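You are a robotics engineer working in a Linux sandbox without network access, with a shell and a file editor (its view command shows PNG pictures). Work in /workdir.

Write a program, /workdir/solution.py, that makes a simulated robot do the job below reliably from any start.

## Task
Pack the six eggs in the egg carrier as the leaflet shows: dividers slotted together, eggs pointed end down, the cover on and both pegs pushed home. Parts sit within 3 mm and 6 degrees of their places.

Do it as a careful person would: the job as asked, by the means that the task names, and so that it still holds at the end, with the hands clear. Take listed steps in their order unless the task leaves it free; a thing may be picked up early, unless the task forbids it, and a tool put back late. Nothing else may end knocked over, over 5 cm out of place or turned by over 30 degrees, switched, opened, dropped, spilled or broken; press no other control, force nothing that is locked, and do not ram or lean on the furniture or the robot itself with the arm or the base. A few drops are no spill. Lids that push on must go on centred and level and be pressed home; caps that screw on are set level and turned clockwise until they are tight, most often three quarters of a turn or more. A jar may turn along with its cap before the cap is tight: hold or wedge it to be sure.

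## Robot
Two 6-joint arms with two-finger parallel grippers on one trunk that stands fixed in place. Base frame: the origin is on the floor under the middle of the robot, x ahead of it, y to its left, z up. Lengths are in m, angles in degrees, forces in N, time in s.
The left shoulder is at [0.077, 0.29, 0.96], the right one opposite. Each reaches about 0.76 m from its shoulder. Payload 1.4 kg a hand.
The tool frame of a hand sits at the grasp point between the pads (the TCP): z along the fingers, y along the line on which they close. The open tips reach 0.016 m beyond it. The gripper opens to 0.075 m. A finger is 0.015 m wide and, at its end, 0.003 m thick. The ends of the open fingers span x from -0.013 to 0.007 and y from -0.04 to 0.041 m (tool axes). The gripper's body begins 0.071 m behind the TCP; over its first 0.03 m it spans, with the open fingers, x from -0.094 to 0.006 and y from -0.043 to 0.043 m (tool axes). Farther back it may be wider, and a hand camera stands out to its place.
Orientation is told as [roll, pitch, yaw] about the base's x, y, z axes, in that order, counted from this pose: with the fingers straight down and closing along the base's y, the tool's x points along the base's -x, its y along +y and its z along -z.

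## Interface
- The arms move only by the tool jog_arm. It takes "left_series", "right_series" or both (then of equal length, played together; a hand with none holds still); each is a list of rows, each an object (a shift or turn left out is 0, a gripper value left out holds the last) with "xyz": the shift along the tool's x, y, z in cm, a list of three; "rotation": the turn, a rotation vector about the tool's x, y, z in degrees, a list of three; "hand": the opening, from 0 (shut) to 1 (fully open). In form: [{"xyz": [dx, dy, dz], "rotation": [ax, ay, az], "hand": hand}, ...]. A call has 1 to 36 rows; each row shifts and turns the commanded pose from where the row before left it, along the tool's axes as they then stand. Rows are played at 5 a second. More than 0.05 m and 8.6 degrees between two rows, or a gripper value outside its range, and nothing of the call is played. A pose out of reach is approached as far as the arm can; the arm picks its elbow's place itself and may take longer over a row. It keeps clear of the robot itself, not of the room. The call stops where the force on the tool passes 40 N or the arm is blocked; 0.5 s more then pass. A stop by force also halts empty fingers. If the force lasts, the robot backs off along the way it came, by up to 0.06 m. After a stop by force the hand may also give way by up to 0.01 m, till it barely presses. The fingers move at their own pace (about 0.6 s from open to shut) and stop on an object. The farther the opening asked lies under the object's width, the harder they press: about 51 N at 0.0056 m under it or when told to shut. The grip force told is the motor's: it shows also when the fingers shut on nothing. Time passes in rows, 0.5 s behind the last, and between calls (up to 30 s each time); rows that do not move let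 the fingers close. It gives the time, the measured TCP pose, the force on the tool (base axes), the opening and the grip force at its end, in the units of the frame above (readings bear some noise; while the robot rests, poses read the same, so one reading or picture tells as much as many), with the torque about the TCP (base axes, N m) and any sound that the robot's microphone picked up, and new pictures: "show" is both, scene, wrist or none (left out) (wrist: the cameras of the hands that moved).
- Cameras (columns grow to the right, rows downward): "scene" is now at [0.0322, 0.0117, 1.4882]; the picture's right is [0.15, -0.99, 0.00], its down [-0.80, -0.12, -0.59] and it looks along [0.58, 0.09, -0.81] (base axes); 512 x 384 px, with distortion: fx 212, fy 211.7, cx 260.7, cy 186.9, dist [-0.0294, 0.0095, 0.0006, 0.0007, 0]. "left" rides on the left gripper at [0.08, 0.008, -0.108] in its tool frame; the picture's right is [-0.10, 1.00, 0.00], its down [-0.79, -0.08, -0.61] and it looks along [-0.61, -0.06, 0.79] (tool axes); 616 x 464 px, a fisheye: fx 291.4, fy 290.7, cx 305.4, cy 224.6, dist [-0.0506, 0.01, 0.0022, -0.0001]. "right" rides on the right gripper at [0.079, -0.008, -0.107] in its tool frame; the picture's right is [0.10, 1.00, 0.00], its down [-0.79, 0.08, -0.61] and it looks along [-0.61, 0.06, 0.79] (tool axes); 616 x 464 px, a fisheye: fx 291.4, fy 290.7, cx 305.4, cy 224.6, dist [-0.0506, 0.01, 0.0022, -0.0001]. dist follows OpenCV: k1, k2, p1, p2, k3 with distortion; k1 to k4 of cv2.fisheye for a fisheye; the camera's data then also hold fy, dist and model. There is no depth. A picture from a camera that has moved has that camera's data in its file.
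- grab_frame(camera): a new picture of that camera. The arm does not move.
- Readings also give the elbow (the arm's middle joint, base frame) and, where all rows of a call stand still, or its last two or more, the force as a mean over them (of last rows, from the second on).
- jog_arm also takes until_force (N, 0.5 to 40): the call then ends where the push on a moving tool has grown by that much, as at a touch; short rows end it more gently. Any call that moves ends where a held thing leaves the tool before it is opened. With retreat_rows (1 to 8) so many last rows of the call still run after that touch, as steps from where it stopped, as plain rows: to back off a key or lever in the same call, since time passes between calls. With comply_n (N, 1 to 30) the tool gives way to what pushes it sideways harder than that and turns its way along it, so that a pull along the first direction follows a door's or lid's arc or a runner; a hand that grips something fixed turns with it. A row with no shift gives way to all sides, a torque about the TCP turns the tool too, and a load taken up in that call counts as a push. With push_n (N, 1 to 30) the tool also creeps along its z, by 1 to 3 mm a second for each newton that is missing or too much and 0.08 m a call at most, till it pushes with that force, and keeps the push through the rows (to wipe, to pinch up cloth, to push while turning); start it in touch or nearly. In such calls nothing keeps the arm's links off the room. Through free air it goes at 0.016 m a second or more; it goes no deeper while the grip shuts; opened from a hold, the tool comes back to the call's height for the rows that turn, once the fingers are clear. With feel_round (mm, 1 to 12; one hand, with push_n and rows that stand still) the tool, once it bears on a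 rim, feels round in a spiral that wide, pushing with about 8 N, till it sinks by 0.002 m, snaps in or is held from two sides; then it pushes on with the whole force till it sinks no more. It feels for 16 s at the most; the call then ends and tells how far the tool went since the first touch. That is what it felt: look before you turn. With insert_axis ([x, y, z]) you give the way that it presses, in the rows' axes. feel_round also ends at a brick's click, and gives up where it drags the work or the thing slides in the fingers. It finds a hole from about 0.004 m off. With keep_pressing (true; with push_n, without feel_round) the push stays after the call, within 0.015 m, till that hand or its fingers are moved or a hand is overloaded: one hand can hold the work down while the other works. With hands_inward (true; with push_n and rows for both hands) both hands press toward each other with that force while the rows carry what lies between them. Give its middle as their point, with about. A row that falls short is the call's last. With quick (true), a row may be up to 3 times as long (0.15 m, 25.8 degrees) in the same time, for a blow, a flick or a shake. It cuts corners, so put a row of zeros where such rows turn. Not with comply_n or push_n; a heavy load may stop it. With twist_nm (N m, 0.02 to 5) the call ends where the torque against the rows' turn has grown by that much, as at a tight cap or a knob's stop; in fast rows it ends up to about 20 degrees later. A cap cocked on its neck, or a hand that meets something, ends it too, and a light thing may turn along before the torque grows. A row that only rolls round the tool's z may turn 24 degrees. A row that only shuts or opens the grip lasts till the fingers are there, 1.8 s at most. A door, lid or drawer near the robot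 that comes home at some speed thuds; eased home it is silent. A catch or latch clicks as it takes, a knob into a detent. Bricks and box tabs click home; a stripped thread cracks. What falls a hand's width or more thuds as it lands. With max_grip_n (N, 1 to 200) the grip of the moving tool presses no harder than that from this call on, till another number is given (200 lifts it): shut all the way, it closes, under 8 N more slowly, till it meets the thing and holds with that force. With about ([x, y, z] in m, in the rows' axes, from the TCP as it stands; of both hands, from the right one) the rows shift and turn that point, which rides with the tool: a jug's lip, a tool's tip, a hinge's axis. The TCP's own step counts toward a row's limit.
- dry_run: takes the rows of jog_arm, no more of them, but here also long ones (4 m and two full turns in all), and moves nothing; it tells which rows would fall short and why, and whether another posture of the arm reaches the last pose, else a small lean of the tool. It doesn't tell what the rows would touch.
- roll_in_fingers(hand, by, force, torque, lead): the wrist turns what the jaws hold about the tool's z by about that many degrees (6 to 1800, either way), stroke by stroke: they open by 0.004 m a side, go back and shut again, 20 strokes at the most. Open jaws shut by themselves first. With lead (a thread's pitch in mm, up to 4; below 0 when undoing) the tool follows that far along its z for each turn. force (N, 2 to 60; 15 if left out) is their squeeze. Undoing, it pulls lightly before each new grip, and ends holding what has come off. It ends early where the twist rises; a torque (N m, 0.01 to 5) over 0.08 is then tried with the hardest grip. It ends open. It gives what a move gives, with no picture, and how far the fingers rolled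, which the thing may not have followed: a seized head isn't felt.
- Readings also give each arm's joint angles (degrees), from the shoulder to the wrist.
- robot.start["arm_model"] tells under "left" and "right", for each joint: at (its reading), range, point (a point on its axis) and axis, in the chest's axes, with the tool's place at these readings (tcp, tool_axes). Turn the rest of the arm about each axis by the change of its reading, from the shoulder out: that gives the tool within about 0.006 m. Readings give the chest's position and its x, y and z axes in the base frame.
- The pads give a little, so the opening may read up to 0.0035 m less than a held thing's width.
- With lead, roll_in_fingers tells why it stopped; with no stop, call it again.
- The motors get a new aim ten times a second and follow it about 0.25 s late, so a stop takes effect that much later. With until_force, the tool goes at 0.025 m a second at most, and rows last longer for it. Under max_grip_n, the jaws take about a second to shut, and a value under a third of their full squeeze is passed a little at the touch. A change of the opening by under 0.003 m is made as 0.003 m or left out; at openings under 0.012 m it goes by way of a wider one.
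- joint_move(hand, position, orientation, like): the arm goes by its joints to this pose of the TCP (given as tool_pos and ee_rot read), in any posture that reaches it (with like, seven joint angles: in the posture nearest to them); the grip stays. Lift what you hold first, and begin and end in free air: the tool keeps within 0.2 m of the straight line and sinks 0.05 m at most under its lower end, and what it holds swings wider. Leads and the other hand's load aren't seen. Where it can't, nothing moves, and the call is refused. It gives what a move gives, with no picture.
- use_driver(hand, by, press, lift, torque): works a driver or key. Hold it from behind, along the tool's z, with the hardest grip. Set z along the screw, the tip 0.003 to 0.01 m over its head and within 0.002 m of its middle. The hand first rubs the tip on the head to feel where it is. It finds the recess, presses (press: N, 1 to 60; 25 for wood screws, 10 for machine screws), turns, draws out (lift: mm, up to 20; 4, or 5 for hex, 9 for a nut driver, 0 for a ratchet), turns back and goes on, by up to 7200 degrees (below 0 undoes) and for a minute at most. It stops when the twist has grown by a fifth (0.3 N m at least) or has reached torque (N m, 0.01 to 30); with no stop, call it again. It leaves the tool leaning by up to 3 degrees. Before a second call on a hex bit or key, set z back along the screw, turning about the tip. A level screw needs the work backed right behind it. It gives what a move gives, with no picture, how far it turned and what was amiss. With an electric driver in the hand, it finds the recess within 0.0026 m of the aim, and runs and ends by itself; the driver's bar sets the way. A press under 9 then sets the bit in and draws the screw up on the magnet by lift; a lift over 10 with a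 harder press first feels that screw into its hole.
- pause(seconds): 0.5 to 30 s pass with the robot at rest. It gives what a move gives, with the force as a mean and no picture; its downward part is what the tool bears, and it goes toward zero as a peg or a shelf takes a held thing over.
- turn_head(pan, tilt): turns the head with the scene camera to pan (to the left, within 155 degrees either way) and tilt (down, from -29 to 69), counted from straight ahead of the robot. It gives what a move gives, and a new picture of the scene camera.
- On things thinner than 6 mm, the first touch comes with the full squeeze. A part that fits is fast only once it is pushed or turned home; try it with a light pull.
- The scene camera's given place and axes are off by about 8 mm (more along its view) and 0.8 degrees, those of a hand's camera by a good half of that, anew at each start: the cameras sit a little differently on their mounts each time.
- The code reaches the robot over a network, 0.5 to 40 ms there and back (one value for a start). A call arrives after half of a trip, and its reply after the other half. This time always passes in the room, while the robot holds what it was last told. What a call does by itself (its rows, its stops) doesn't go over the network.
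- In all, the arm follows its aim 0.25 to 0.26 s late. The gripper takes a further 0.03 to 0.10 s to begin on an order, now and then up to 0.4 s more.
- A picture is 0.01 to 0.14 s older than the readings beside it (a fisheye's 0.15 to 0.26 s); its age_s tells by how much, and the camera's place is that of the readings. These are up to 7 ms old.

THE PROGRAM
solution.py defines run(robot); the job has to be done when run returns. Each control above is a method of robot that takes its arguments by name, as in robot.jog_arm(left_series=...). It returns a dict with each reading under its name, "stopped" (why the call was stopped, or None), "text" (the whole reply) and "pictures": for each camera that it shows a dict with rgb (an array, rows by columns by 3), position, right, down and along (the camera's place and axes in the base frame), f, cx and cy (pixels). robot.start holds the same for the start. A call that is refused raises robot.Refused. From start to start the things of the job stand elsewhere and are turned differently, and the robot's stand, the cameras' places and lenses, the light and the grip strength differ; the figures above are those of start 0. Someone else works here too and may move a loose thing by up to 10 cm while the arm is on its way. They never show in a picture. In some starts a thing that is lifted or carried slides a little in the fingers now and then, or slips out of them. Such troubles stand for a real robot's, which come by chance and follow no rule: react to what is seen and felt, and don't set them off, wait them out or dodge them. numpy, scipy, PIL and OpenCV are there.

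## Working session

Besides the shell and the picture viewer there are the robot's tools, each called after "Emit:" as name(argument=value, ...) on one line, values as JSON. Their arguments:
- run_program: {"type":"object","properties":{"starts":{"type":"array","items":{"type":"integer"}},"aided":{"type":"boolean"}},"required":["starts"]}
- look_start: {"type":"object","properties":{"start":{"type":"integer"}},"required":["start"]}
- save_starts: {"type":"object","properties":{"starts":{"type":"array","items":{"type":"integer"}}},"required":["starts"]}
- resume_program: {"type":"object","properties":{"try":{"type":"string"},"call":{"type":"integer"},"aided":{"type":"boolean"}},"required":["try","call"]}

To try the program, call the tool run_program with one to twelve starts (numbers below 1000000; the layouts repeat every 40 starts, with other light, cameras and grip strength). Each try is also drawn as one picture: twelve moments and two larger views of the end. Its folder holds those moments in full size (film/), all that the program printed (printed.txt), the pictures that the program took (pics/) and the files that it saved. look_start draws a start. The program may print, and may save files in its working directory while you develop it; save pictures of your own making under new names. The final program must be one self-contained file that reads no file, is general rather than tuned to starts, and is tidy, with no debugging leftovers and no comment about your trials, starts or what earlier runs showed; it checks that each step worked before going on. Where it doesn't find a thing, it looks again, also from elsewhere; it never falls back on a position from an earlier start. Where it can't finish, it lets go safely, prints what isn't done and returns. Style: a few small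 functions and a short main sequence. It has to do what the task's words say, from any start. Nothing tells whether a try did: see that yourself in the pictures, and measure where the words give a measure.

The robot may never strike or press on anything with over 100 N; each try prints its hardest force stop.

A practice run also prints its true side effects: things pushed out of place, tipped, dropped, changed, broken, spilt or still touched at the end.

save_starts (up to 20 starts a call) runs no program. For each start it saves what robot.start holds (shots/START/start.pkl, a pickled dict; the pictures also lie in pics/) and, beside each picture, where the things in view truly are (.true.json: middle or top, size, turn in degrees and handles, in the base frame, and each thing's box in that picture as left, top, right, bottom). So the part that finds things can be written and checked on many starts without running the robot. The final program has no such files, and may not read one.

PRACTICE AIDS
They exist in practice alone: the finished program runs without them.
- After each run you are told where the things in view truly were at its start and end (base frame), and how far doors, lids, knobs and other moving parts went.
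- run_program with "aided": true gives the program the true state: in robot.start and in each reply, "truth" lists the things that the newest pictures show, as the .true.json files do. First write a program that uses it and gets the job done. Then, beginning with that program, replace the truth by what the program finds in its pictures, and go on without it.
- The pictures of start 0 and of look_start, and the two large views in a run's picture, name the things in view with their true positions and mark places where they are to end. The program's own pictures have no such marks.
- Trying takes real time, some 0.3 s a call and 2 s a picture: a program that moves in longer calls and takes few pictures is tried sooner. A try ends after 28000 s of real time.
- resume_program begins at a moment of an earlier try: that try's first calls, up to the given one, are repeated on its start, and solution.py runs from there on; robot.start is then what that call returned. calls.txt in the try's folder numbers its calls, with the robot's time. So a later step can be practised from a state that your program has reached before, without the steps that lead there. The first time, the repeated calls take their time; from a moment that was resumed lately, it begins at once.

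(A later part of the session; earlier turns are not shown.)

```bash
cd /workdir; cat src/30_vision.py src/40_arm.py
```

```text
# ---------------------------------------------------------------- vision

class View:
    """A picture of a hand's camera, with the arm's readings at that moment."""

    def __init__(self, arm, picture, other=None):
        self.arm, self.joints, self.width = arm, arm.joints, arm.width
        self.rgb = cv2.GaussianBlur(picture["rgb"].astype(np.float32), (0, 0), 0.7)
        self.focal, self.centre = np.array([picture["f"], picture["fy"]]), np.array([picture["cx"], picture["cy"]])
        self.lens, self.other = picture["dist"], other and (other, other.joints, other.width)
        self.refresh()

    def refresh(self):
        """Takes up the arm's present calibration, and masks the grippers out."""
        self.pose, self.maps = self.arm.tool_at(self.joints) @ self.arm.mount, {}
        free = np.zeros(self.rgb.shape[:2], np.uint8)
        cv2.circle(free, tuple(self.centre.astype(int).tolist()), 292, 1, -1)
        free[345:] = 0
        for arm, joints, width in filter(None, [(self.arm, self.joints, self.width), self.other]):
            for part in fingers(width) + ([] if arm is self.arm else HOUSINGS):
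                points = apply(arm.tool_at(joints), part)
                if apply(inv(self.pose), points)[:, 2].min() > 5:
                    cv2.fillConvexPoly(free, cv2.convexHull(self.project(points).round().astype(np.int32)), 0)
        self.free = cv2.erode(free, np.ones((7, 7), np.uint8), borderValue=0)

    @property
    def eye(self):
        return self.pose[:3, 3]

    def project(self, points):
        local = (points - self.eye) @ self.pose[:3, :3]
        off = np.hypot(local[..., 0], local[..., 1]) + 1e-9
        angle = np.minimum(np.arctan2(off, local[..., 2]), 1.6)
        bent = angle * np.polyval([*self.lens[::-1], 1.0], angle ** 2)
        return self.centre + self.focal * local[..., :2] * (bent / off)[..., None]

    @staticmethod
    def at(image, pixels):
        """Nearest pixel values; the image may be a stack whose layer is the third coordinate."""
        u = np.clip(pixels[..., 0] + 0.5, 0, image.shape[-1] - 1).astype(int)
        v = np.clip(pixels[..., 1] + 0.5, 0, image.shape[-2] - 1).astype(int)
        return image[v, u] if image.ndim == 2 else image[pixels[..., 2].astype(int), v, u]

    def colour(self, name):
        """How well each pixel matches a colour, from 0 to 1."""
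        if name not in self.maps:
            mean, spread = COLOURS[name]
            off = (tint(cv2.blur(self.rgb, (2, 2))) - tint(self.arm.white) - mean) / spread
            self.maps[name] = np.exp(-0.5 * (off ** 2).sum(2) ** 2 / 4).astype(np.float32) * self.free
        return self.maps[name]

    def nearness(self):
        """For each of twelve directions, how near each pixel is to an edge that runs that way."""
        if "edges" not in self.maps:
            gx, gy = (cv2.Sobel(self.rgb / self.arm.white, cv2.CV_32F, i, 1 - i) / 8 for i in (1, 0))
            xx, xy, yy = (gx * gx).sum(2), (gx * gy).sum(2), (gy * gy).sum(2)
            angle, size = np.arctan2(2 * xy, xx - yy) / 2, np.sqrt((xx + yy + np.hypot(xx - yy, 2 * xy)) / 2)
            parts = [(2000 * size * f(angle)).astype(np.int16) for f in (np.cos, np.sin)]
            edges = (cv2.Canny(*parts, 45, 80, L2gradient=True) > 0) & (self.free > 0)
            layers = [~(edges & (np.abs(np.sin(angle - k * np.pi / 12)) < 0.3)) for k in range(12)]
            distance = np.array([cv2.distanceTransform(m.astype(np.uint8), cv2.DIST_L2, 3) for m in layers])
            self.maps["edges"] = 1 / (1 + np.minimum(distance, 50) ** 2 / 5)
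        return self.maps["edges"]

    def normals(self, points, directions):
        run = self.project(points + 0.1 * directions) - self.project(points)
        return run[:, ::-1] * (-1, 1) / (norm(run, axis=1, keepdims=True) + 1e-9)

    def find_edges(self, pixels, normals, window, dark_to_light=False):
        """The distance along each normal to the likeliest edge within the window; nan where there is none."""
        steps = np.arange(-window - 1, window + 1.01, 0.5)
        grid = pixels[:, None] + steps[:, None] * normals[:, None]
        sideways = (normals[:, ::-1] * (-1, 1))[:, None]
        profile = sum(cv2.remap(self.rgb, (grid + k * sideways).astype(np.float32), None, cv2.INTER_LINEAR)
                      for k in (-1.2, 0, 1.2)) / (3 * self.arm.white)
        rise = profile[:, 2:] - profile[:, :-2]
        slope = rise.mean(2) if dark_to_light else norm(rise, axis=2)
        strength = slope / (profile[:, 2:] + profile[:, :-2]).mean(2) if dark_to_light else np.minimum(slope, 0.2)
        peak = (slope[:, 1:-1] >= slope[:, 2:]) & (slope[:, 1:-1] > slope[:, :-2])
        merit = peak * strength[:, 1:-1] * np.exp(-(steps[2:-2] / window) ** 2 * (0.5 if dark_to_light else 1))
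        rows, best = np.arange(len(pixels)), merit.argmax(1) + 1
        before, top, after = slope[rows, best - 1], slope[rows, best], slope[rows, best + 1]
        offset = steps[best + 1] + 0.25 * (before - after) / np.minimum(before - 2 * top + after, -1e-6)
        return np.where((merit.max(1) > 0) & (strength[rows, best] > 0.035), offset, np.nan)

    def share(self, thing):
        """How much of a thing lies in the picture and is not behind a gripper."""
        return self.at(self.free, self.project(apply(thing.pose, thing.shape.points))).mean()

    def outline(self, thing, others=(), masked=True):
        """The points on a thing's edges that this view can see, and the edges' directions."""
        points, directions = thing.shape.edges(apply(inv(thing.pose), self.eye[None])[0])
        points, directions = apply(thing.pose, points), directions @ thing.pose[:3, :3].T
        seen = self.at(self.free, self.project(points)) > 0 if masked else np.ones(len(points), bool)
        for body in ([] if thing.shape is EGG else [thing]) + [o for o in others if o is not thing.original]:
            seen[seen] = ~body.hides(points[seen], self.eye)
        return points[seen], directions[seen]

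    def match(self, thing, moves, others=()):
        """A quick score for a thing's edges and colour after each of many small moves."""
        points, directions = self.outline(thing, others, masked=False)
        if len(points) < 8:
            return np.zeros(len(moves))
        some = np.linspace(0, len(points) - 1, min(len(points), 130)).astype(int)
        points, normals = points[some], self.normals(points[some], directions[some])
        layer = np.round(np.arctan2(normals[:, 1], normals[:, 0]) * 12 / np.pi) % 12
        pixels = self.project(apply(moves, points))
        free = self.at(self.free, pixels)
        near = self.at(self.nearness(), np.dstack([pixels, np.broadcast_to(layer, free.shape)])) * free
        inside = self.project(apply(moves, 0.7 * points[::4] + 0.3 * thing.middle))
        colour = self.at(self.colour(thing.shape.colour), inside)
        return (near.sum(1) + 2 * colour.sum(1)) / (free.sum(1) + 0.25 * len(points))

    def agreement(self, thing, others=()):
        """How much of a thing's outline and colour this view shows where it should be, from 0 to 1."""
        points, directions = self.outline(thing, others)
        if len(points) < 15:
            return 0.0
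        hits = np.abs(self.find_edges(self.project(points), self.normals(points, directions), 2)) < 1.1
        inside = self.project(0.7 * points + 0.3 * thing.middle)
        colour = self.at(self.colour(thing.shape.colour), inside).sum() / (self.at(self.free, inside).sum() + 3)
        return hits.sum() / (len(points) + 5) * min(1.0, 0.3 + 1.4 * colour)


def tint(rgb):
    red, green, blue = np.moveaxis(np.log(rgb + 8), -1, 0)
    return np.stack([red - green, green - blue, green], -1)


def fit(views, freedom, others=()):
    """Moves things and views till the things' edges match the pictures.

    freedom maps each of them that may move to a frame, and to how far it may shift and turn in that frame.
    """
    bodies = list(freedom)
    starts = [body.pose for body in bodies]
    stiffness = np.concatenate([freedom[body][1] for body in bodies]) ** -2.0
    moves = np.zeros(6 * len(bodies))
    for window in (5, 4, 3, 3, 2, 2):
        slopes, offsets = [np.zeros((0, len(moves)))], [np.zeros(0)]
        for view, thing in product(views, [body for body in bodies if isinstance(body, Thing)]):
            points, directions = view.outline(thing, others)
            if len(points) == 0:
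                continue
            pixels, normals = view.project(points), view.normals(points, directions)
            offset = view.find_edges(pixels, normals, window)
            pull = np.stack([((view.project(points + 0.1 * e) - pixels) * normals).sum(1) * 10 for e in np.eye(3)], 1)
            slope = np.zeros((len(points), len(bodies), 6))
            for body, sign in ((thing, 1), (view, -1)):
                if body in freedom:
                    frame = freedom[body][0]
                    lever, force = apply(inv(frame), points), sign * pull @ frame[:3, :3]
                    slope[:, bodies.index(body)] = np.c_[force, np.radians(np.cross(lever, force))]
            slopes.append(slope.reshape(len(points), -1)[np.isfinite(offset)])
            offsets.append(offset[np.isfinite(offset)])
        slope, offset, step = np.concatenate(slopes), np.concatenate(offsets), np.zeros(len(moves))
        for scale in (window, window / 2, window / 4, window / 4):
            weighted = slope.T * 0.7 / (1 + ((offset - slope @ step) / scale) ** 2)
            step = np.linalg.solve(weighted @ slope + np.diag(stiffness), weighted @ offset - stiffness * moves)
        moves += step
        for body, start, move in zip(bodies, starts, moves.reshape(-1, 6)):
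            frame = freedom[body][0]
            body.pose = frame @ to_pose(move) @ inv(frame) @ start


def search(view, thing, frame, reach, angle, others=()):
    """The likeliest poses of a thing that is shifted by up to reach and turned by up to angle in the frame's plane."""
    step = max(2.2 * norm(thing.middle - view.eye) / view.focal[0], reach / 16)
    grid = np.mgrid[-reach:reach + step / 2:step, -reach:reach + step / 2:step].reshape(2, -1).T
    moves = shift(*(grid[norm(grid, axis=1) <= reach + step] @ frame[:3, :2].T).T)
    count = int(np.radians(angle) * thing.shape.radius / step / 1.3 + 0.5)
    found = []
    for turned in np.linspace(-angle, angle, 2 * count + 1) if count else [0.0]:
        trial = thing.copy(frame @ turn("z", turned) @ inv(frame))
        score = view.match(trial, moves, others) * (1 - 0.03 * norm(moves[:, :3, 3], axis=1) / reach)
        found.append((score.max(), moves[score.argmax()] @ trial.pose))
    scores = np.array([0] + [score for score, _ in found] + [0])
    peaks = [found[i] for i in np.flatnonzero((scores[1:-1] >= scores[:-2]) & (scores[1:-1] > scores[2:]))]
    return [pose for _, pose in sorted(peaks, key=lambda peak: -peak[0])[:3]]


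def shake(view, thing, slack, others=()):
    """Improves a rough pose by trying many small changes of its distance, place and tilt."""
    random = np.random.default_rng(0)
    for scale in (1, 1, 0.7, 0.5, 0.3):
        ray = (thing.middle - view.eye) / norm(thing.middle - view.eye)
        draws = random.normal(size=(1500, 7)) * scale * (np.arange(1500) > 0)[:, None]
        moves = shift(*(thing.middle + 3 * draws[:, :3] + 1.5 * slack[0] * draws[:, 6:] * ray).T)
        moves[:, :3, :3] = Rotation.from_rotvec(0.8 * slack[1] * draws[:, 3:6], degrees=True).as_matrix()
        moves = moves @ shift(*-thing.middle)
        thing.pose = moves[view.match(thing, moves, others).argmax()] @ thing.pose


def locate(view, thing, reach, angle, others=(), slack=(1.5, 0.4), frame=None):
    """Sets a thing's pose to where the view shows it, and returns how well that agrees.

    It is sought in the frame's plane (its own, if none is given), which it may leave by the slack (mm, degrees).
    """
    start = thing.pose
    best = (0.0, start)
    angle = min(angle, thing.shape.symmetry / 2) if frame is None else angle
    spread = np.array([4, 4, slack[0], slack[1], slack[1], 4 if angle else slack[1]])
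    for pose in search(view, thing, start if frame is None else frame, reach, angle, others):
        thing.pose = pose
        if slack[1] > 1.5:
            shake(view, thing, slack, others)
        fit([view], {thing: (thing.pose if frame is None else frame, spread)}, others)
        best = max(best, (view.agreement(thing, others), thing.pose), key=lambda option: option[0])
        if best[0] > 0.9:
            break
    thing.pose = best[1]
    return best[0]


def spots(views, shape, size):
    """Places on the table that stand out by a shape's colour over about that size, the best first."""
    x, y = np.mgrid[100:860:3.0, -680:760:3.0]
    places = np.stack([x, y, np.full_like(x, TABLE + shape.middle[2])], -1)
    total, weight = 0, 0.05
    for view in views:
        pixels, nearness = view.project(places), (300 / norm(places - view.eye, axis=-1)) ** 2
        total = total + view.at(view.colour(shape.colour), pixels) * nearness
        weight = weight + view.at(view.free, pixels) * nearness
    score, around = (cv2.GaussianBlur(total / weight, (0, 0), size / k) for k in (12, 4))
    score = (score - around) * ((x > 180) & (x < 800 - shape.radius) & (np.abs(y - 40) < 640))
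    peaks = (score == cv2.dilate(score, np.ones((int(size / 4) * 2 + 1,) * 2))) & (score > 0.07)
    return places[peaks][np.argsort(-score[peaks])][:, :2]


# ---------------------------------------------------------------- calibration

NEAR_BODY = np.array([0.0, 11.0, 94.0, 74.0, 0.0, 0.0])
OFFSET_SPREAD = np.array([0.7, 0.7, 1.2, 2.5, 2.0, 2.5] * 2 + [2.5] * 6)


def measure_table_colour(views):
    """The colour of the table top: the commonest among the lighter half of what lies on it."""
    x, y = np.mgrid[300:560:5.0, -400:500:5.0]
    samples = []
    for view in views:
        pixels = view.project(np.stack([x, y, np.full_like(x, TABLE)], -1))
        u, v = pixels[view.at(view.free, pixels) > 0].round().astype(int).T
        samples.append(view.rgb[v, u])
    samples = np.concatenate(samples)
    samples = samples[samples[:, 2] > np.percentile(samples[:, 2], 45)]
    return np.median(samples, 0).astype(np.float32)


def fit_mount(arm, views):
    """Finds how the camera sits on the hand from the fingers' outlines."""
    nominal, spread, move = arm.mount, np.array([4.4, 2.5, 4.7, 0.4, 0.4, 0.4]), np.zeros(6)

    def project(view, move, points):
        view.pose = shift(*move[:3]) @ nominal @ to_pose(np.r_[0, 0, 0, move[3:]])
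        return view.project(points)

    for window in (24, 20, 14, 10, 7, 5, 4, 3, 2, 2):
        matches = []
        for view, sign in product(views, (1, -1)):
            tip = [(6.2, 0.8, 15.6), (6.2, 2.2, 15.6)]
            lines = [(FINGER_FRONT, (0, sign, 0)), (tip, (0, 0, 1)), (FINGER_REAR, (0, -sign, 0))]
            for line, outward in lines[:3 if view.width > 35 else 2]:
                points, directions = along(finger(line, view.width, sign), 0.4 if line is tip else 2)
                pixels, normals = project(view, move, points), view.normals(points, directions)
                normals *= np.sign(((view.project(points + 0.1 * np.array(outward)) - pixels) * normals).sum(1))[:, None]
                offset = view.find_edges(pixels, normals, window, dark_to_light=True)
                good = np.isfinite(offset)
                matches.append((view, points[good], (pixels + offset[:, None] * normals)[good], normals[good]))

        def misfit(move):
            errors = np.concatenate([((project(v, move, p) - seen) * n).sum(1) for v, p, seen, n in matches])
            return np.r_[np.sign(errors) * np.sqrt(np.log1p((4 * errors / window) ** 2)) / 2, move / spread]

        move = least_squares(misfit, move, max_nfev=8).x
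    arm.mount = shift(*move[:3]) @ nominal @ to_pose(np.r_[0, 0, 0, move[3:]])


def fit_offsets(arms, things, sightings):
    """Finds the arms' offsets and roots and the things' poses from (view, thing, its pose as that camera saw it).

    Returns each sighting's misfit.
    """
    hand, part = np.array([(arms.index(view.arm), things.index(thing)) for view, thing, _ in sightings]).T
    joints, nominal = np.array([view.joints for view, _, _ in sightings]), np.array([arm.nominal for arm in arms])
    seen = np.array([view.arm.mount @ pose for view, _, pose in sightings])
    spread = np.repeat([1.3, 0.3], 3) * norm([pose[:3, 3] for _, _, pose in sightings], axis=1)[:, None] / 300

    def unpack(x):
        """A root is shifted so that the tool is read about right when it is near the body."""
        offsets = x[:12].reshape(2, 6)
        moved = between(forward(np.zeros(3), NEAR_BODY), forward(np.zeros(3), NEAR_BODY + offsets))[:, :3]
        return offsets, nominal - moved + x[12:18].reshape(2, 3), flat(*x[18:].reshape(-1, 3).T)

    def misfits(x):
        offsets, roots, poses = unpack(x)
        return between(poses[part], forward(roots[hand].T, joints + offsets[hand]) @ seen) / spread

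    x = guess = np.concatenate([np.zeros(18)] + [(*thing.pose[:2, 3], heading(thing.pose)) for thing in things])
    doubt = np.r_[OFFSET_SPREAD, np.full(3 * len(things), 100)]
    for loss in ("linear", "soft_l1"):
        x = least_squares(lambda x: np.r_[misfits(x).ravel(), (x - guess) / doubt], x, loss=loss, f_scale=2).x
    offsets, roots, poses = unpack(x)
    for i, arm in enumerate(arms):
        arm.offsets, arm.root = offsets[i], roots[i]
    for thing, pose in zip(things, poses):
        thing.pose = pose
    return norm(misfits(x), axis=1)


# ---------------------------------------------------------------- arms

def corners(low, high, counts):
    return np.array(list(product(*(np.linspace(a, b, n) for a, b, n in zip(low, high, counts)))))


# The gripper's body, the wrist behind it and the camera, in the tool frame.
HOUSINGS = [corners((-94, -43, -101), (6, 43, -71), (5, 5, 2)), corners((-80, -36, -230), (-8, 36, -110), (2, 2, 4)),
            corners((58, -22, -126), (95, 22, -92), (3, 3, 3))]
LIMITS = np.array([(-140, -85, 18, -86, -80, -114), (140, 115, 172, 86, 80, 114)], float)


class Arm:
    """One arm. Its motors' readings plus the offsets, counted from its root, give the tool's true pose."""

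    def __init__(self, robot, side):
        self.robot, self.side, g = robot, side, 1 if side == "left" else -1
        self.root = self.nominal = np.array([60.0, 300.0 * g, 960.0])
        self.offsets, self.lead, self.white, self.held, self.span = np.zeros(6), np.zeros(6), None, None, 0.0
        self.mount = shift(80, 7.9 * g, -107.4)
        self.mount[:3, :3] = Rotation.from_matrix(
            [[-0.0976 * g, -0.7871, -0.6091], [0.9952, -0.0772 * g, -0.0598 * g], [0, -0.612, 0.7908]]).as_matrix()
        self.read(robot.start)
        self.command = forward(self.nominal, self.joints)

    def read(self, reply):
        pose = shift(*np.array(reply[self.side + "_tool_pos"]) * 1000)
        pose[:3, :3] = Rotation.from_euler("xyz", reply[self.side + "_ee_rot"], degrees=True).as_matrix()
        self.joints = inverse(self.nominal, pose @ DOWN)[0]
        self.width = reply[self.side + "_width"] * 1000

    def tool_at(self, joints):
        return forward(self.root, joints + self.offsets)

    @property
    def pose(self):
        return self.tool_at(self.joints)

    def jog(self, rows, **options):
        for first in range(0, len(rows), 36):
            reply = self.robot.jog_arm(**{self.side + "_series": rows[first:first + 36]}, **options)
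            self.read(reply)
            if reply["stopped"]:
                self.command, self.lead = forward(self.nominal, self.joints), np.zeros(6)
                raise Failed(f"the {self.side} arm was stopped: {reply['stopped']}")

    def play(self, tools, opening=None):
        """Takes the tool through the poses, one to a row; the opening is in mm."""
        rows = []
        for joints in inverse(self.root, np.array(tools))[0]:
            aim = nudged(forward(self.nominal, np.clip(joints - self.offsets, *LIMITS)), self.lead)
            way = between(self.command, aim)
            count = int(max(norm(way[:3]) / 45, norm(way[3:]) / 8)) + 1
            for _ in range(count):
                step = to_step(inv(self.command) @ nudged(self.command, way / count))
                self.command = nudged(self.command, way / count)
                rows.append({"xyz": (step[:3] / 10).tolist(), "rotation": step[3:].tolist()})
        if opening is not None:
            rows[0]["hand"] = opening / 75
        self.jog(rows)

    def slide(self, goal, step=5.0, within=0.8, tries=6, most=12.0):
        """Moves the tool straight to the goal, leading the soft joints by their error. Returns what is left of the way."""
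        start, limit = self.pose, np.repeat([most, most / 6], 3)
        way = between(start, goal)
        count = int(max(norm(way[:3]), 2 * norm(way[3:])) / step) + 1
        for i in range(1, count + tries + 1):
            aim = nudged(start, way * min(i / count, 1))
            self.play([aim])
            error = between(self.pose, aim)
            if i >= count and norm(error * (1, 1, 0.7, 1, 1, 0.7)) < within:
                break
            self.lead = np.clip(self.lead + 0.65 * error, -limit, limit)
        return norm(error[:3])

    def relax(self):
        """Stops pressing on whatever the tool touches."""
        self.lead = np.zeros(6)
        self.play([self.pose])

    def open(self, opening, bearer=None):
        """Opens the fingers; what they held stays with the bearer."""
        if self.held:
            self.held.ride(bearer)
        self.held = None
        self.jog([{"hand": opening / 75}, {}])

    def shut(self, force):
        self.jog([{"hand": 0.0}, {}, {}, {}], max_grip_n=force)

    def hold(self, thing):
        self.held, self.span = thing, self.width
        thing.ride(self)

    def has_dropped(self):
        return self.held is not None and self.width < 0.5 * self.span

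    def strain(self, tools):
        """What it costs to take up each tool pose; 1000 or more if it is out of reach."""
        joints, spare = inverse(self.root, tools)
        room = np.minimum(joints - self.offsets - LIMITS[0], LIMITS[1] - joints + self.offsets).min(-1)
        return 30 / np.maximum(spare - 3, 0.01) + 12 / np.maximum(room, 0.01)

    def spheres(self, tools):
        """Centres and radii of spheres that enclose the hand and the forearm."""
        elbow, wrist, _ = (link[..., None, :3, 3] for link in links(self.root, inverse(self.root, tools)[0]))
        forearm = elbow + (wrist - elbow) * np.array([0, 0.35, 0.7, 1])[:, None]
        hand = apply(tools, np.array([(-4, 0, 0), (-15, 25, -50), (-15, -25, -50), (-55, 0, -80), (-44, 0, -165),
                                      (75, 0, -115), (15, 0, -110)], float))
        return np.concatenate([hand, forearm], -2), np.array([32, 40, 40, 58, 55, 36, 35, 55, 50, 50, 55])
```

```bash
cd /workdir; cat src/50_cell.py src/60_survey.py
```

```text
# ---------------------------------------------------------------- looking and planning

def aimed(yaw, pitch, roll=0.0):
    """Tool orientation(s): fingers down, the camera behind them seen along the yaw, then pitched forward."""
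    return turn("z", yaw) @ turn("y", -np.asarray(pitch)) @ turn("x", roll) @ DOWN


def options(*ranges):
    """Every combination of the ranges' values, as one array for each range."""
    return np.array(list(product(*ranges)), float).T


def level(pose, height=0.0):
    """The pose set level at a height over the table, with its place and heading kept."""
    return flat(pose[0, 3], pose[1, 3], heading(pose), height)


def raised(tools, lift):
    """Tool poses drawn back, half upward and half along the fingers."""
    return shift(z=lift / 2) @ tools @ shift(z=-lift / 2)


def bearing(arm, point):
    x, y = np.asarray(point)[:2] - arm.root[:2]
    return np.degrees(np.arctan2(y, x))


def evenly(root, nodes, step):
    """Tool poses along nodes given as joint angles, in rows of at most about that step that start and end gently."""
    fine = np.concatenate([np.linspace(a, b, 12, endpoint=False) for a, b in zip(nodes, nodes[1:])] + [nodes[-1:]])
    tools = forward(root, fine)
    ways = between(tools[:-1], tools[1:])
    length = np.r_[0, np.cumsum(np.maximum(norm(ways[:, :3], axis=1) / step, norm(ways[:, 3:], axis=1) / 6.5) + 1e-9)]
    ticks = np.linspace(0, 1, int(1.25 * length[-1]) + 3)
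    eased = length[-1] * (ticks - 0.1 * np.sin(2 * np.pi * ticks))
    return forward(root, np.stack([np.interp(eased, length, column) for column in fine.T], 1))


class Cell:
    """The two arms and all that is known to stand on the table."""

    def __init__(self, robot):
        self.robot, self.deck = robot, Thing("deck", DECK, np.eye(4))
        self.things, self.carrier = [self.deck], None
        self.arms = self.left, self.right = Arm(robot, "left"), Arm(robot, "right")

    def other(self, arm):
        return self.right if arm is self.left else self.left

    def all(self, name):
        return [thing for thing in self.things if thing.name == name]

    def free_arms(self):
        return [arm for arm in self.arms if not arm.held]

    def riders(self, bearer):
        return [thing for thing in self.things if thing.bearer is bearer]

    def loose(self, name):
        return [thing for thing in self.all(name) if not thing.seated]

    def vacant(self, name, seats):
        """The seats that none of the things of that name has taken yet."""
        taken = [thing.local[:3, 3] for thing in self.all(name) if thing.seated]
        return [seat for seat in seats if all(norm(seat[:3, 3] - place) > 20 for place in taken)]

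    def look(self, *arms):
        """A picture from each of these arms, taken at rest."""
        reply = self.robot.pause(seconds=0.5)
        for arm in self.arms:
            arm.read(reply)
        return [View(arm, self.robot.grab_frame(camera=arm.side)["pictures"][arm.side], self.other(arm)) for arm in arms]

    def distance(self, points, ignore=()):
        """How far each point is from the nearest thing, up to 40 mm."""
        gaps = np.full(points.shape[:-1], 40.0)
        for thing in self.things:
            if thing not in ignore:
                near = norm(points - thing.middle, axis=-1) < thing.shape.radius + 70
                gaps[near] = np.minimum(gaps[near], thing.distance(points[near]))
        return gaps

    def gap(self, arm, tools, width, ignore=(), load=False):
        """The clearance of the hand (and of its load) at each tool pose, up to 40 mm."""
        parts = fingers(width) + HOUSINGS
        if load and arm.held:
            parts.append(apply(arm.held.local, arm.held.shape.points[::len(arm.held.shape.points) // 60]))
        points, held = apply(tools, np.concatenate(parts)), [hand.held for hand in self.arms if hand in (arm, *ignore)]
        gaps = np.minimum(points[..., 2] - TABLE, self.distance(points, [*ignore, *held])).min(-1)
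        mine, radii = arm.spheres(tools)
        trunk = np.maximum(mine[..., :7, 0] - 70, np.abs(mine[..., :7, 1]) - 400) - radii[:7]
        if self.other(arm) not in ignore:
            theirs = self.other(arm).spheres(self.other(arm).pose)[0]
            gaps = np.minimum(gaps, (norm(mine[..., None, :] - theirs, axis=-1) - radii[:, None] - radii).min((-1, -2)))
        return np.minimum(gaps, trunk.min(-1))

    def cost(self, arm, tools, width, ignore=(), rise=0.0):
        """How awkward and how cramped each tool pose is, together with the way to it from that much higher."""
        costs = np.maximum(arm.strain(tools), arm.strain(raised(tools, rise)))
        able = costs < 1000
        if able.any():
            gaps = [self.gap(arm, raised(tools[able], up), width, [*ignore, self.other(arm)]) for up in (0, 25, 50)]
            costs[able] += 12 / np.maximum(np.min(gaps, 0) - 0.5, 0.01)
        return costs

    def travel(self, arm, goal, opening=None):
        """Takes the tool to the goal by the lowest way that is clear; a long way leads over the tallest part."""
        start, best = arm.pose, None
        width = max(arm.width, opening or 0)
        for height in (0, 130, 170, 210, 250)[int(norm(between(start, goal)[:2]) > 100):]:
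            ends = [[shift(z=up) @ pose for up in np.linspace(0, max(TABLE + height - pose[2, 3], 0), 4)]
                    for pose in (start, goal)]
            nodes = np.clip(inverse(arm.root, np.array(ends[0] + ends[1][::-1]))[0] - arm.offsets, *LIMITS)
            tools = evenly(arm.root, nodes + arm.offsets, 26 if arm.held else 36)
            gaps = self.gap(arm, tools, width, load=True)
            away = np.minimum(*(norm(tools[:, :2, 3] - pose[:2, 3], axis=1) for pose in (start, goal)))
            margin = (gaps - np.minimum(0.5 * away + min(gaps[0], gaps[-1], 20) - 2, 25)).min()
            if best is None or margin > best[0]:
                best = margin, tools
            if margin >= 0:
                break
        if best[0] < -20:
            raise Failed(f"no clear way for the {arm.side} arm")
        arm.lead = np.zeros(6)
        arm.play(best[1][1:], opening)

    def park(self, arm):
        goal = flat(260, 420 if arm is self.left else -320, 0, 250) @ aimed(0, 10)
        if norm(between(arm.pose, goal)) > 30:
            self.travel(arm, goal)

    def watch(self, arm, target, azimuth=None, elevation=65, distance=270):
        """Aims a hand's camera at a point, from as near the wished direction and distance as it can."""
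        azimuth = bearing(arm, target) if azimuth is None else azimuth
        yaw, up, far = options(azimuth + np.arange(-90, 91, 15), range(25, 91, 8), distance + np.arange(-30, 121, 30))
        tools = shift(*target) @ aimed(yaw, 90 - up) @ shift(z=-far) @ turn("y", 15.0) @ shift(*-arm.mount[:3, 3])
        costs = arm.strain(tools) + 200 / np.maximum(self.gap(arm, tools, 75) - 15, 0.01)
        costs += ((yaw - azimuth) / 25) ** 2 + ((up - elevation) / 12) ** 2 + ((far - distance) / 50) ** 2
        if costs.min() >= 1000:
            raise Failed(f"the {arm.side} camera cannot be aimed there")
        self.travel(arm, tools[costs.argmin()], None if arm.held else 75)


# ---------------------------------------------------------------- finding the parts

# Where the cameras go to see the whole table: x, y, height, yaw and pitch of the tool, and the opening.
LOOKOUTS = {
    "left": [(290, 420, 260, 0, 12, 75), (370, 400, 250, 0, 30, 20), (400, 160, 260, -10, 32, 45),
             (290, 130, 260, -10, 12, 20)],
    "right": [(280, -130, 260, 0, 10, 75), (400, -110, 260, 5, 34, 20), (400, -310, 250, 0, 34, 45),
              (290, -320, 260, 0, 12, 20)],
}


def scan(cell, arm, turned=0.0):
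    """Pictures of an arm's half of the table."""
    cell.park(cell.other(arm))
    views = []
    for x, y, height, yaw, pitch, opening in LOOKOUTS[arm.side]:
        cell.travel(arm, flat(x, y, 0, height) @ aimed(yaw + turned, pitch), None if arm.held else opening)
        views += cell.look(arm)
    return views


def best_views(views, thing):
    return sorted(views, key=lambda view: -view.share(thing) ** 3 / norm(thing.middle - view.eye))


def confirm(views, thing, others, reach, slack):
    """Seeks a thing round its pose in the views that show it best; returns how well the best two agree."""
    guess, best = thing.pose, (0.0, thing.pose)
    for first in best_views(views, thing)[:2]:
        thing.pose = guess
        score, pose = locate(first, thing, reach, 180, others, slack), thing.pose
        if score > 0.5:
            seconds = [view for view in best_views(views, thing) if view is not first][:2]
            again = [locate(view, thing.copy(), 4 * slack[0], 8, others, slack) for view in seconds]
            best = max(best, ((score + max(again)) / 2, pose), key=lambda option: option[0])
        if best[0] > 0.8:
            break
    thing.pose = best[1]
    return best[0]


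def discover(views, name, shape, count, others=(), slack=(3.0, 0.8)):
    """Up to so many things of a shape that the views show, and that are not among the others."""
    found, size = [], min(1.3 * shape.radius, 130)
    for x, y in spots(views, shape, size)[:2 * count + 5]:
        thing = Thing(name, shape, flat(x, y))
        if any(other.shape is not TRAY and other.distance(thing.middle[None])[0] < 3 for other in others):
            continue
        if any(other.shape is TRAY and other.distance(apply(thing.pose, np.zeros((1, 3))))[0] < 1 for other in others):
            thing.pose = shift(z=EGG_SEAT) @ thing.pose
        found.append((confirm(views, thing, others, 0.6 * size, slack), thing))
        chosen = []
        for score, thing in sorted(found, key=lambda option: -option[0]):
            if score > 0.62 and all(other.distance(thing.middle[None])[0] > 3 for _, other in chosen):
                chosen.append((score, thing))
        if sum(score > 0.8 for score, _ in chosen) >= count:
            break
    return [thing for _, thing in chosen[:count]] if found else []


def calibrate(cell, views, reach, slack):
    """Finds both arms' joint offsets from pictures of the large things; returns whether that went well."""
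    sightings, things = [], [thing for thing in cell.things if 50 < thing.shape.radius < 200]
    for view, thing in product(views, things):
        trial = thing.copy()
        if view.share(trial) > 0.6 and norm(trial.middle - view.eye) < 700:
            if locate(view, trial, reach, reach / 4, cell.things, slack) > 0.75:
                sightings.append((view, thing, inv(view.pose) @ trial.pose))
    if len({view.arm for view, _, _ in sightings}) < 2:
        return False
    misfits = fit_offsets([cell.left, cell.right], things, sightings)
    for view in views:
        view.refresh()
    return np.percentile(misfits, 70) < 4


def find(cell, views, name, shape, count, slack=(3.0, 0.8)):
    """Adds so many things of a shape to the cell; takes more pictures from other angles while some are missing."""
    for turned in (-30, 30, None):
        cell.things += discover(views, name, shape, count - len(cell.all(name)), cell.things, slack)
        if len(cell.all(name)) == count:
            return cell.all(name)[0]
        if turned is None:
            raise Failed(f"{len(cell.all(name))} of {count} found: {name}")
        views += scan(cell, cell.left, turned) + scan(cell, cell.right, turned)


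def survey(cell):
    """Calibrates the cameras and the arms, and finds every part."""
    views = []
    for arm in cell.arms:
        own = scan(cell, arm)
        arm.white = measure_table_colour(own)
        fit_mount(arm, own)
        views += own
    for view in views:
        view.refresh()
    cell.carrier = find(cell, views, "carrier", CARRIER, 1, (10, 3))
    for arm in cell.arms[::-1]:
        cell.park(cell.other(arm))
        for azimuth in (-70, 70):
            cell.watch(arm, cell.carrier.middle, bearing(arm, cell.carrier.middle) + azimuth, 80)
            views += cell.look(arm)
    calibrate(cell, views, 50, (10, 3))
    cell.cover = find(cell, views, "cover", COVER, 1)
    cell.tray = find(cell, views, "tray", TRAY, 1)
    cell.rack = find(cell, views, "rack", rack_shape((0, 1, 2)), 1)
    if not calibrate(cell, views, 16, (5, 1.5)):
        raise Failed("the pictures do not agree with the arms' readings")
    cell.dividers = [Thing("divider", shape, place, cell.rack) for shape, place in RACK_SLOTS]
    find(cell, views, "egg", EGG, 6)
    find(cell, views, "peg", PEG, 2)


def look_round(cell, place):
    """Two pictures of a place from the nearer hand that is free."""
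    arm = min(cell.free_arms(), key=lambda arm: norm(place - arm.root))
    cell.park(cell.other(arm))
    views = []
    for azimuth in (-30, 30):
        cell.watch(arm, place, bearing(arm, place) + azimuth, 65, 330)
        views += cell.look(arm)
    return views


def is_gone(cell, views, thing):
    """Whether the views show a thing's place clearly, and the thing is not there."""
    views = [view for view in views if norm(thing.middle - view.eye) < 480 and view.share(thing) > 0.9
             and len(view.outline(thing, cell.things)[0]) > 0.8 * len(view.outline(thing)[0])]
    return bool(views) and all(locate(view, thing.copy(), 12, 8, cell.things, (3, 0.8)) < 0.5 for view in views)


def refind(cell, lost):
    """Seeks a thing that is not where it was, and all else that turns out to be gone: first nearby, then all over."""
    views = look_round(cell, lost.middle)
    missing = [lost] + [thing for thing in cell.things[1:] if thing is not lost and thing.bearer is None
                        and is_gone(cell, views, thing)]
    for turned in (0, 30, None):
        for thing in sorted(missing, key=lambda thing: -thing.shape.radius):
            others = [other for other in cell.things if other not in missing and other.bearer not in missing]
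            for found in discover(views, thing.name, thing.shape, 1, others):
                flipped = thing.shape.symmetry == 180 and found.pose[:3, 0] @ thing.pose[:3, 0] < 0
                thing.bearer, thing.local = None, found.pose @ turn("z", 180.0 * flipped)
                missing.remove(thing)
        if lost not in missing:
            return
        if turned is None:
            raise Failed(f"the {lost.name} cannot be found")
        views += [view for arm in cell.arms for view in scan(cell, arm, turned)]
```

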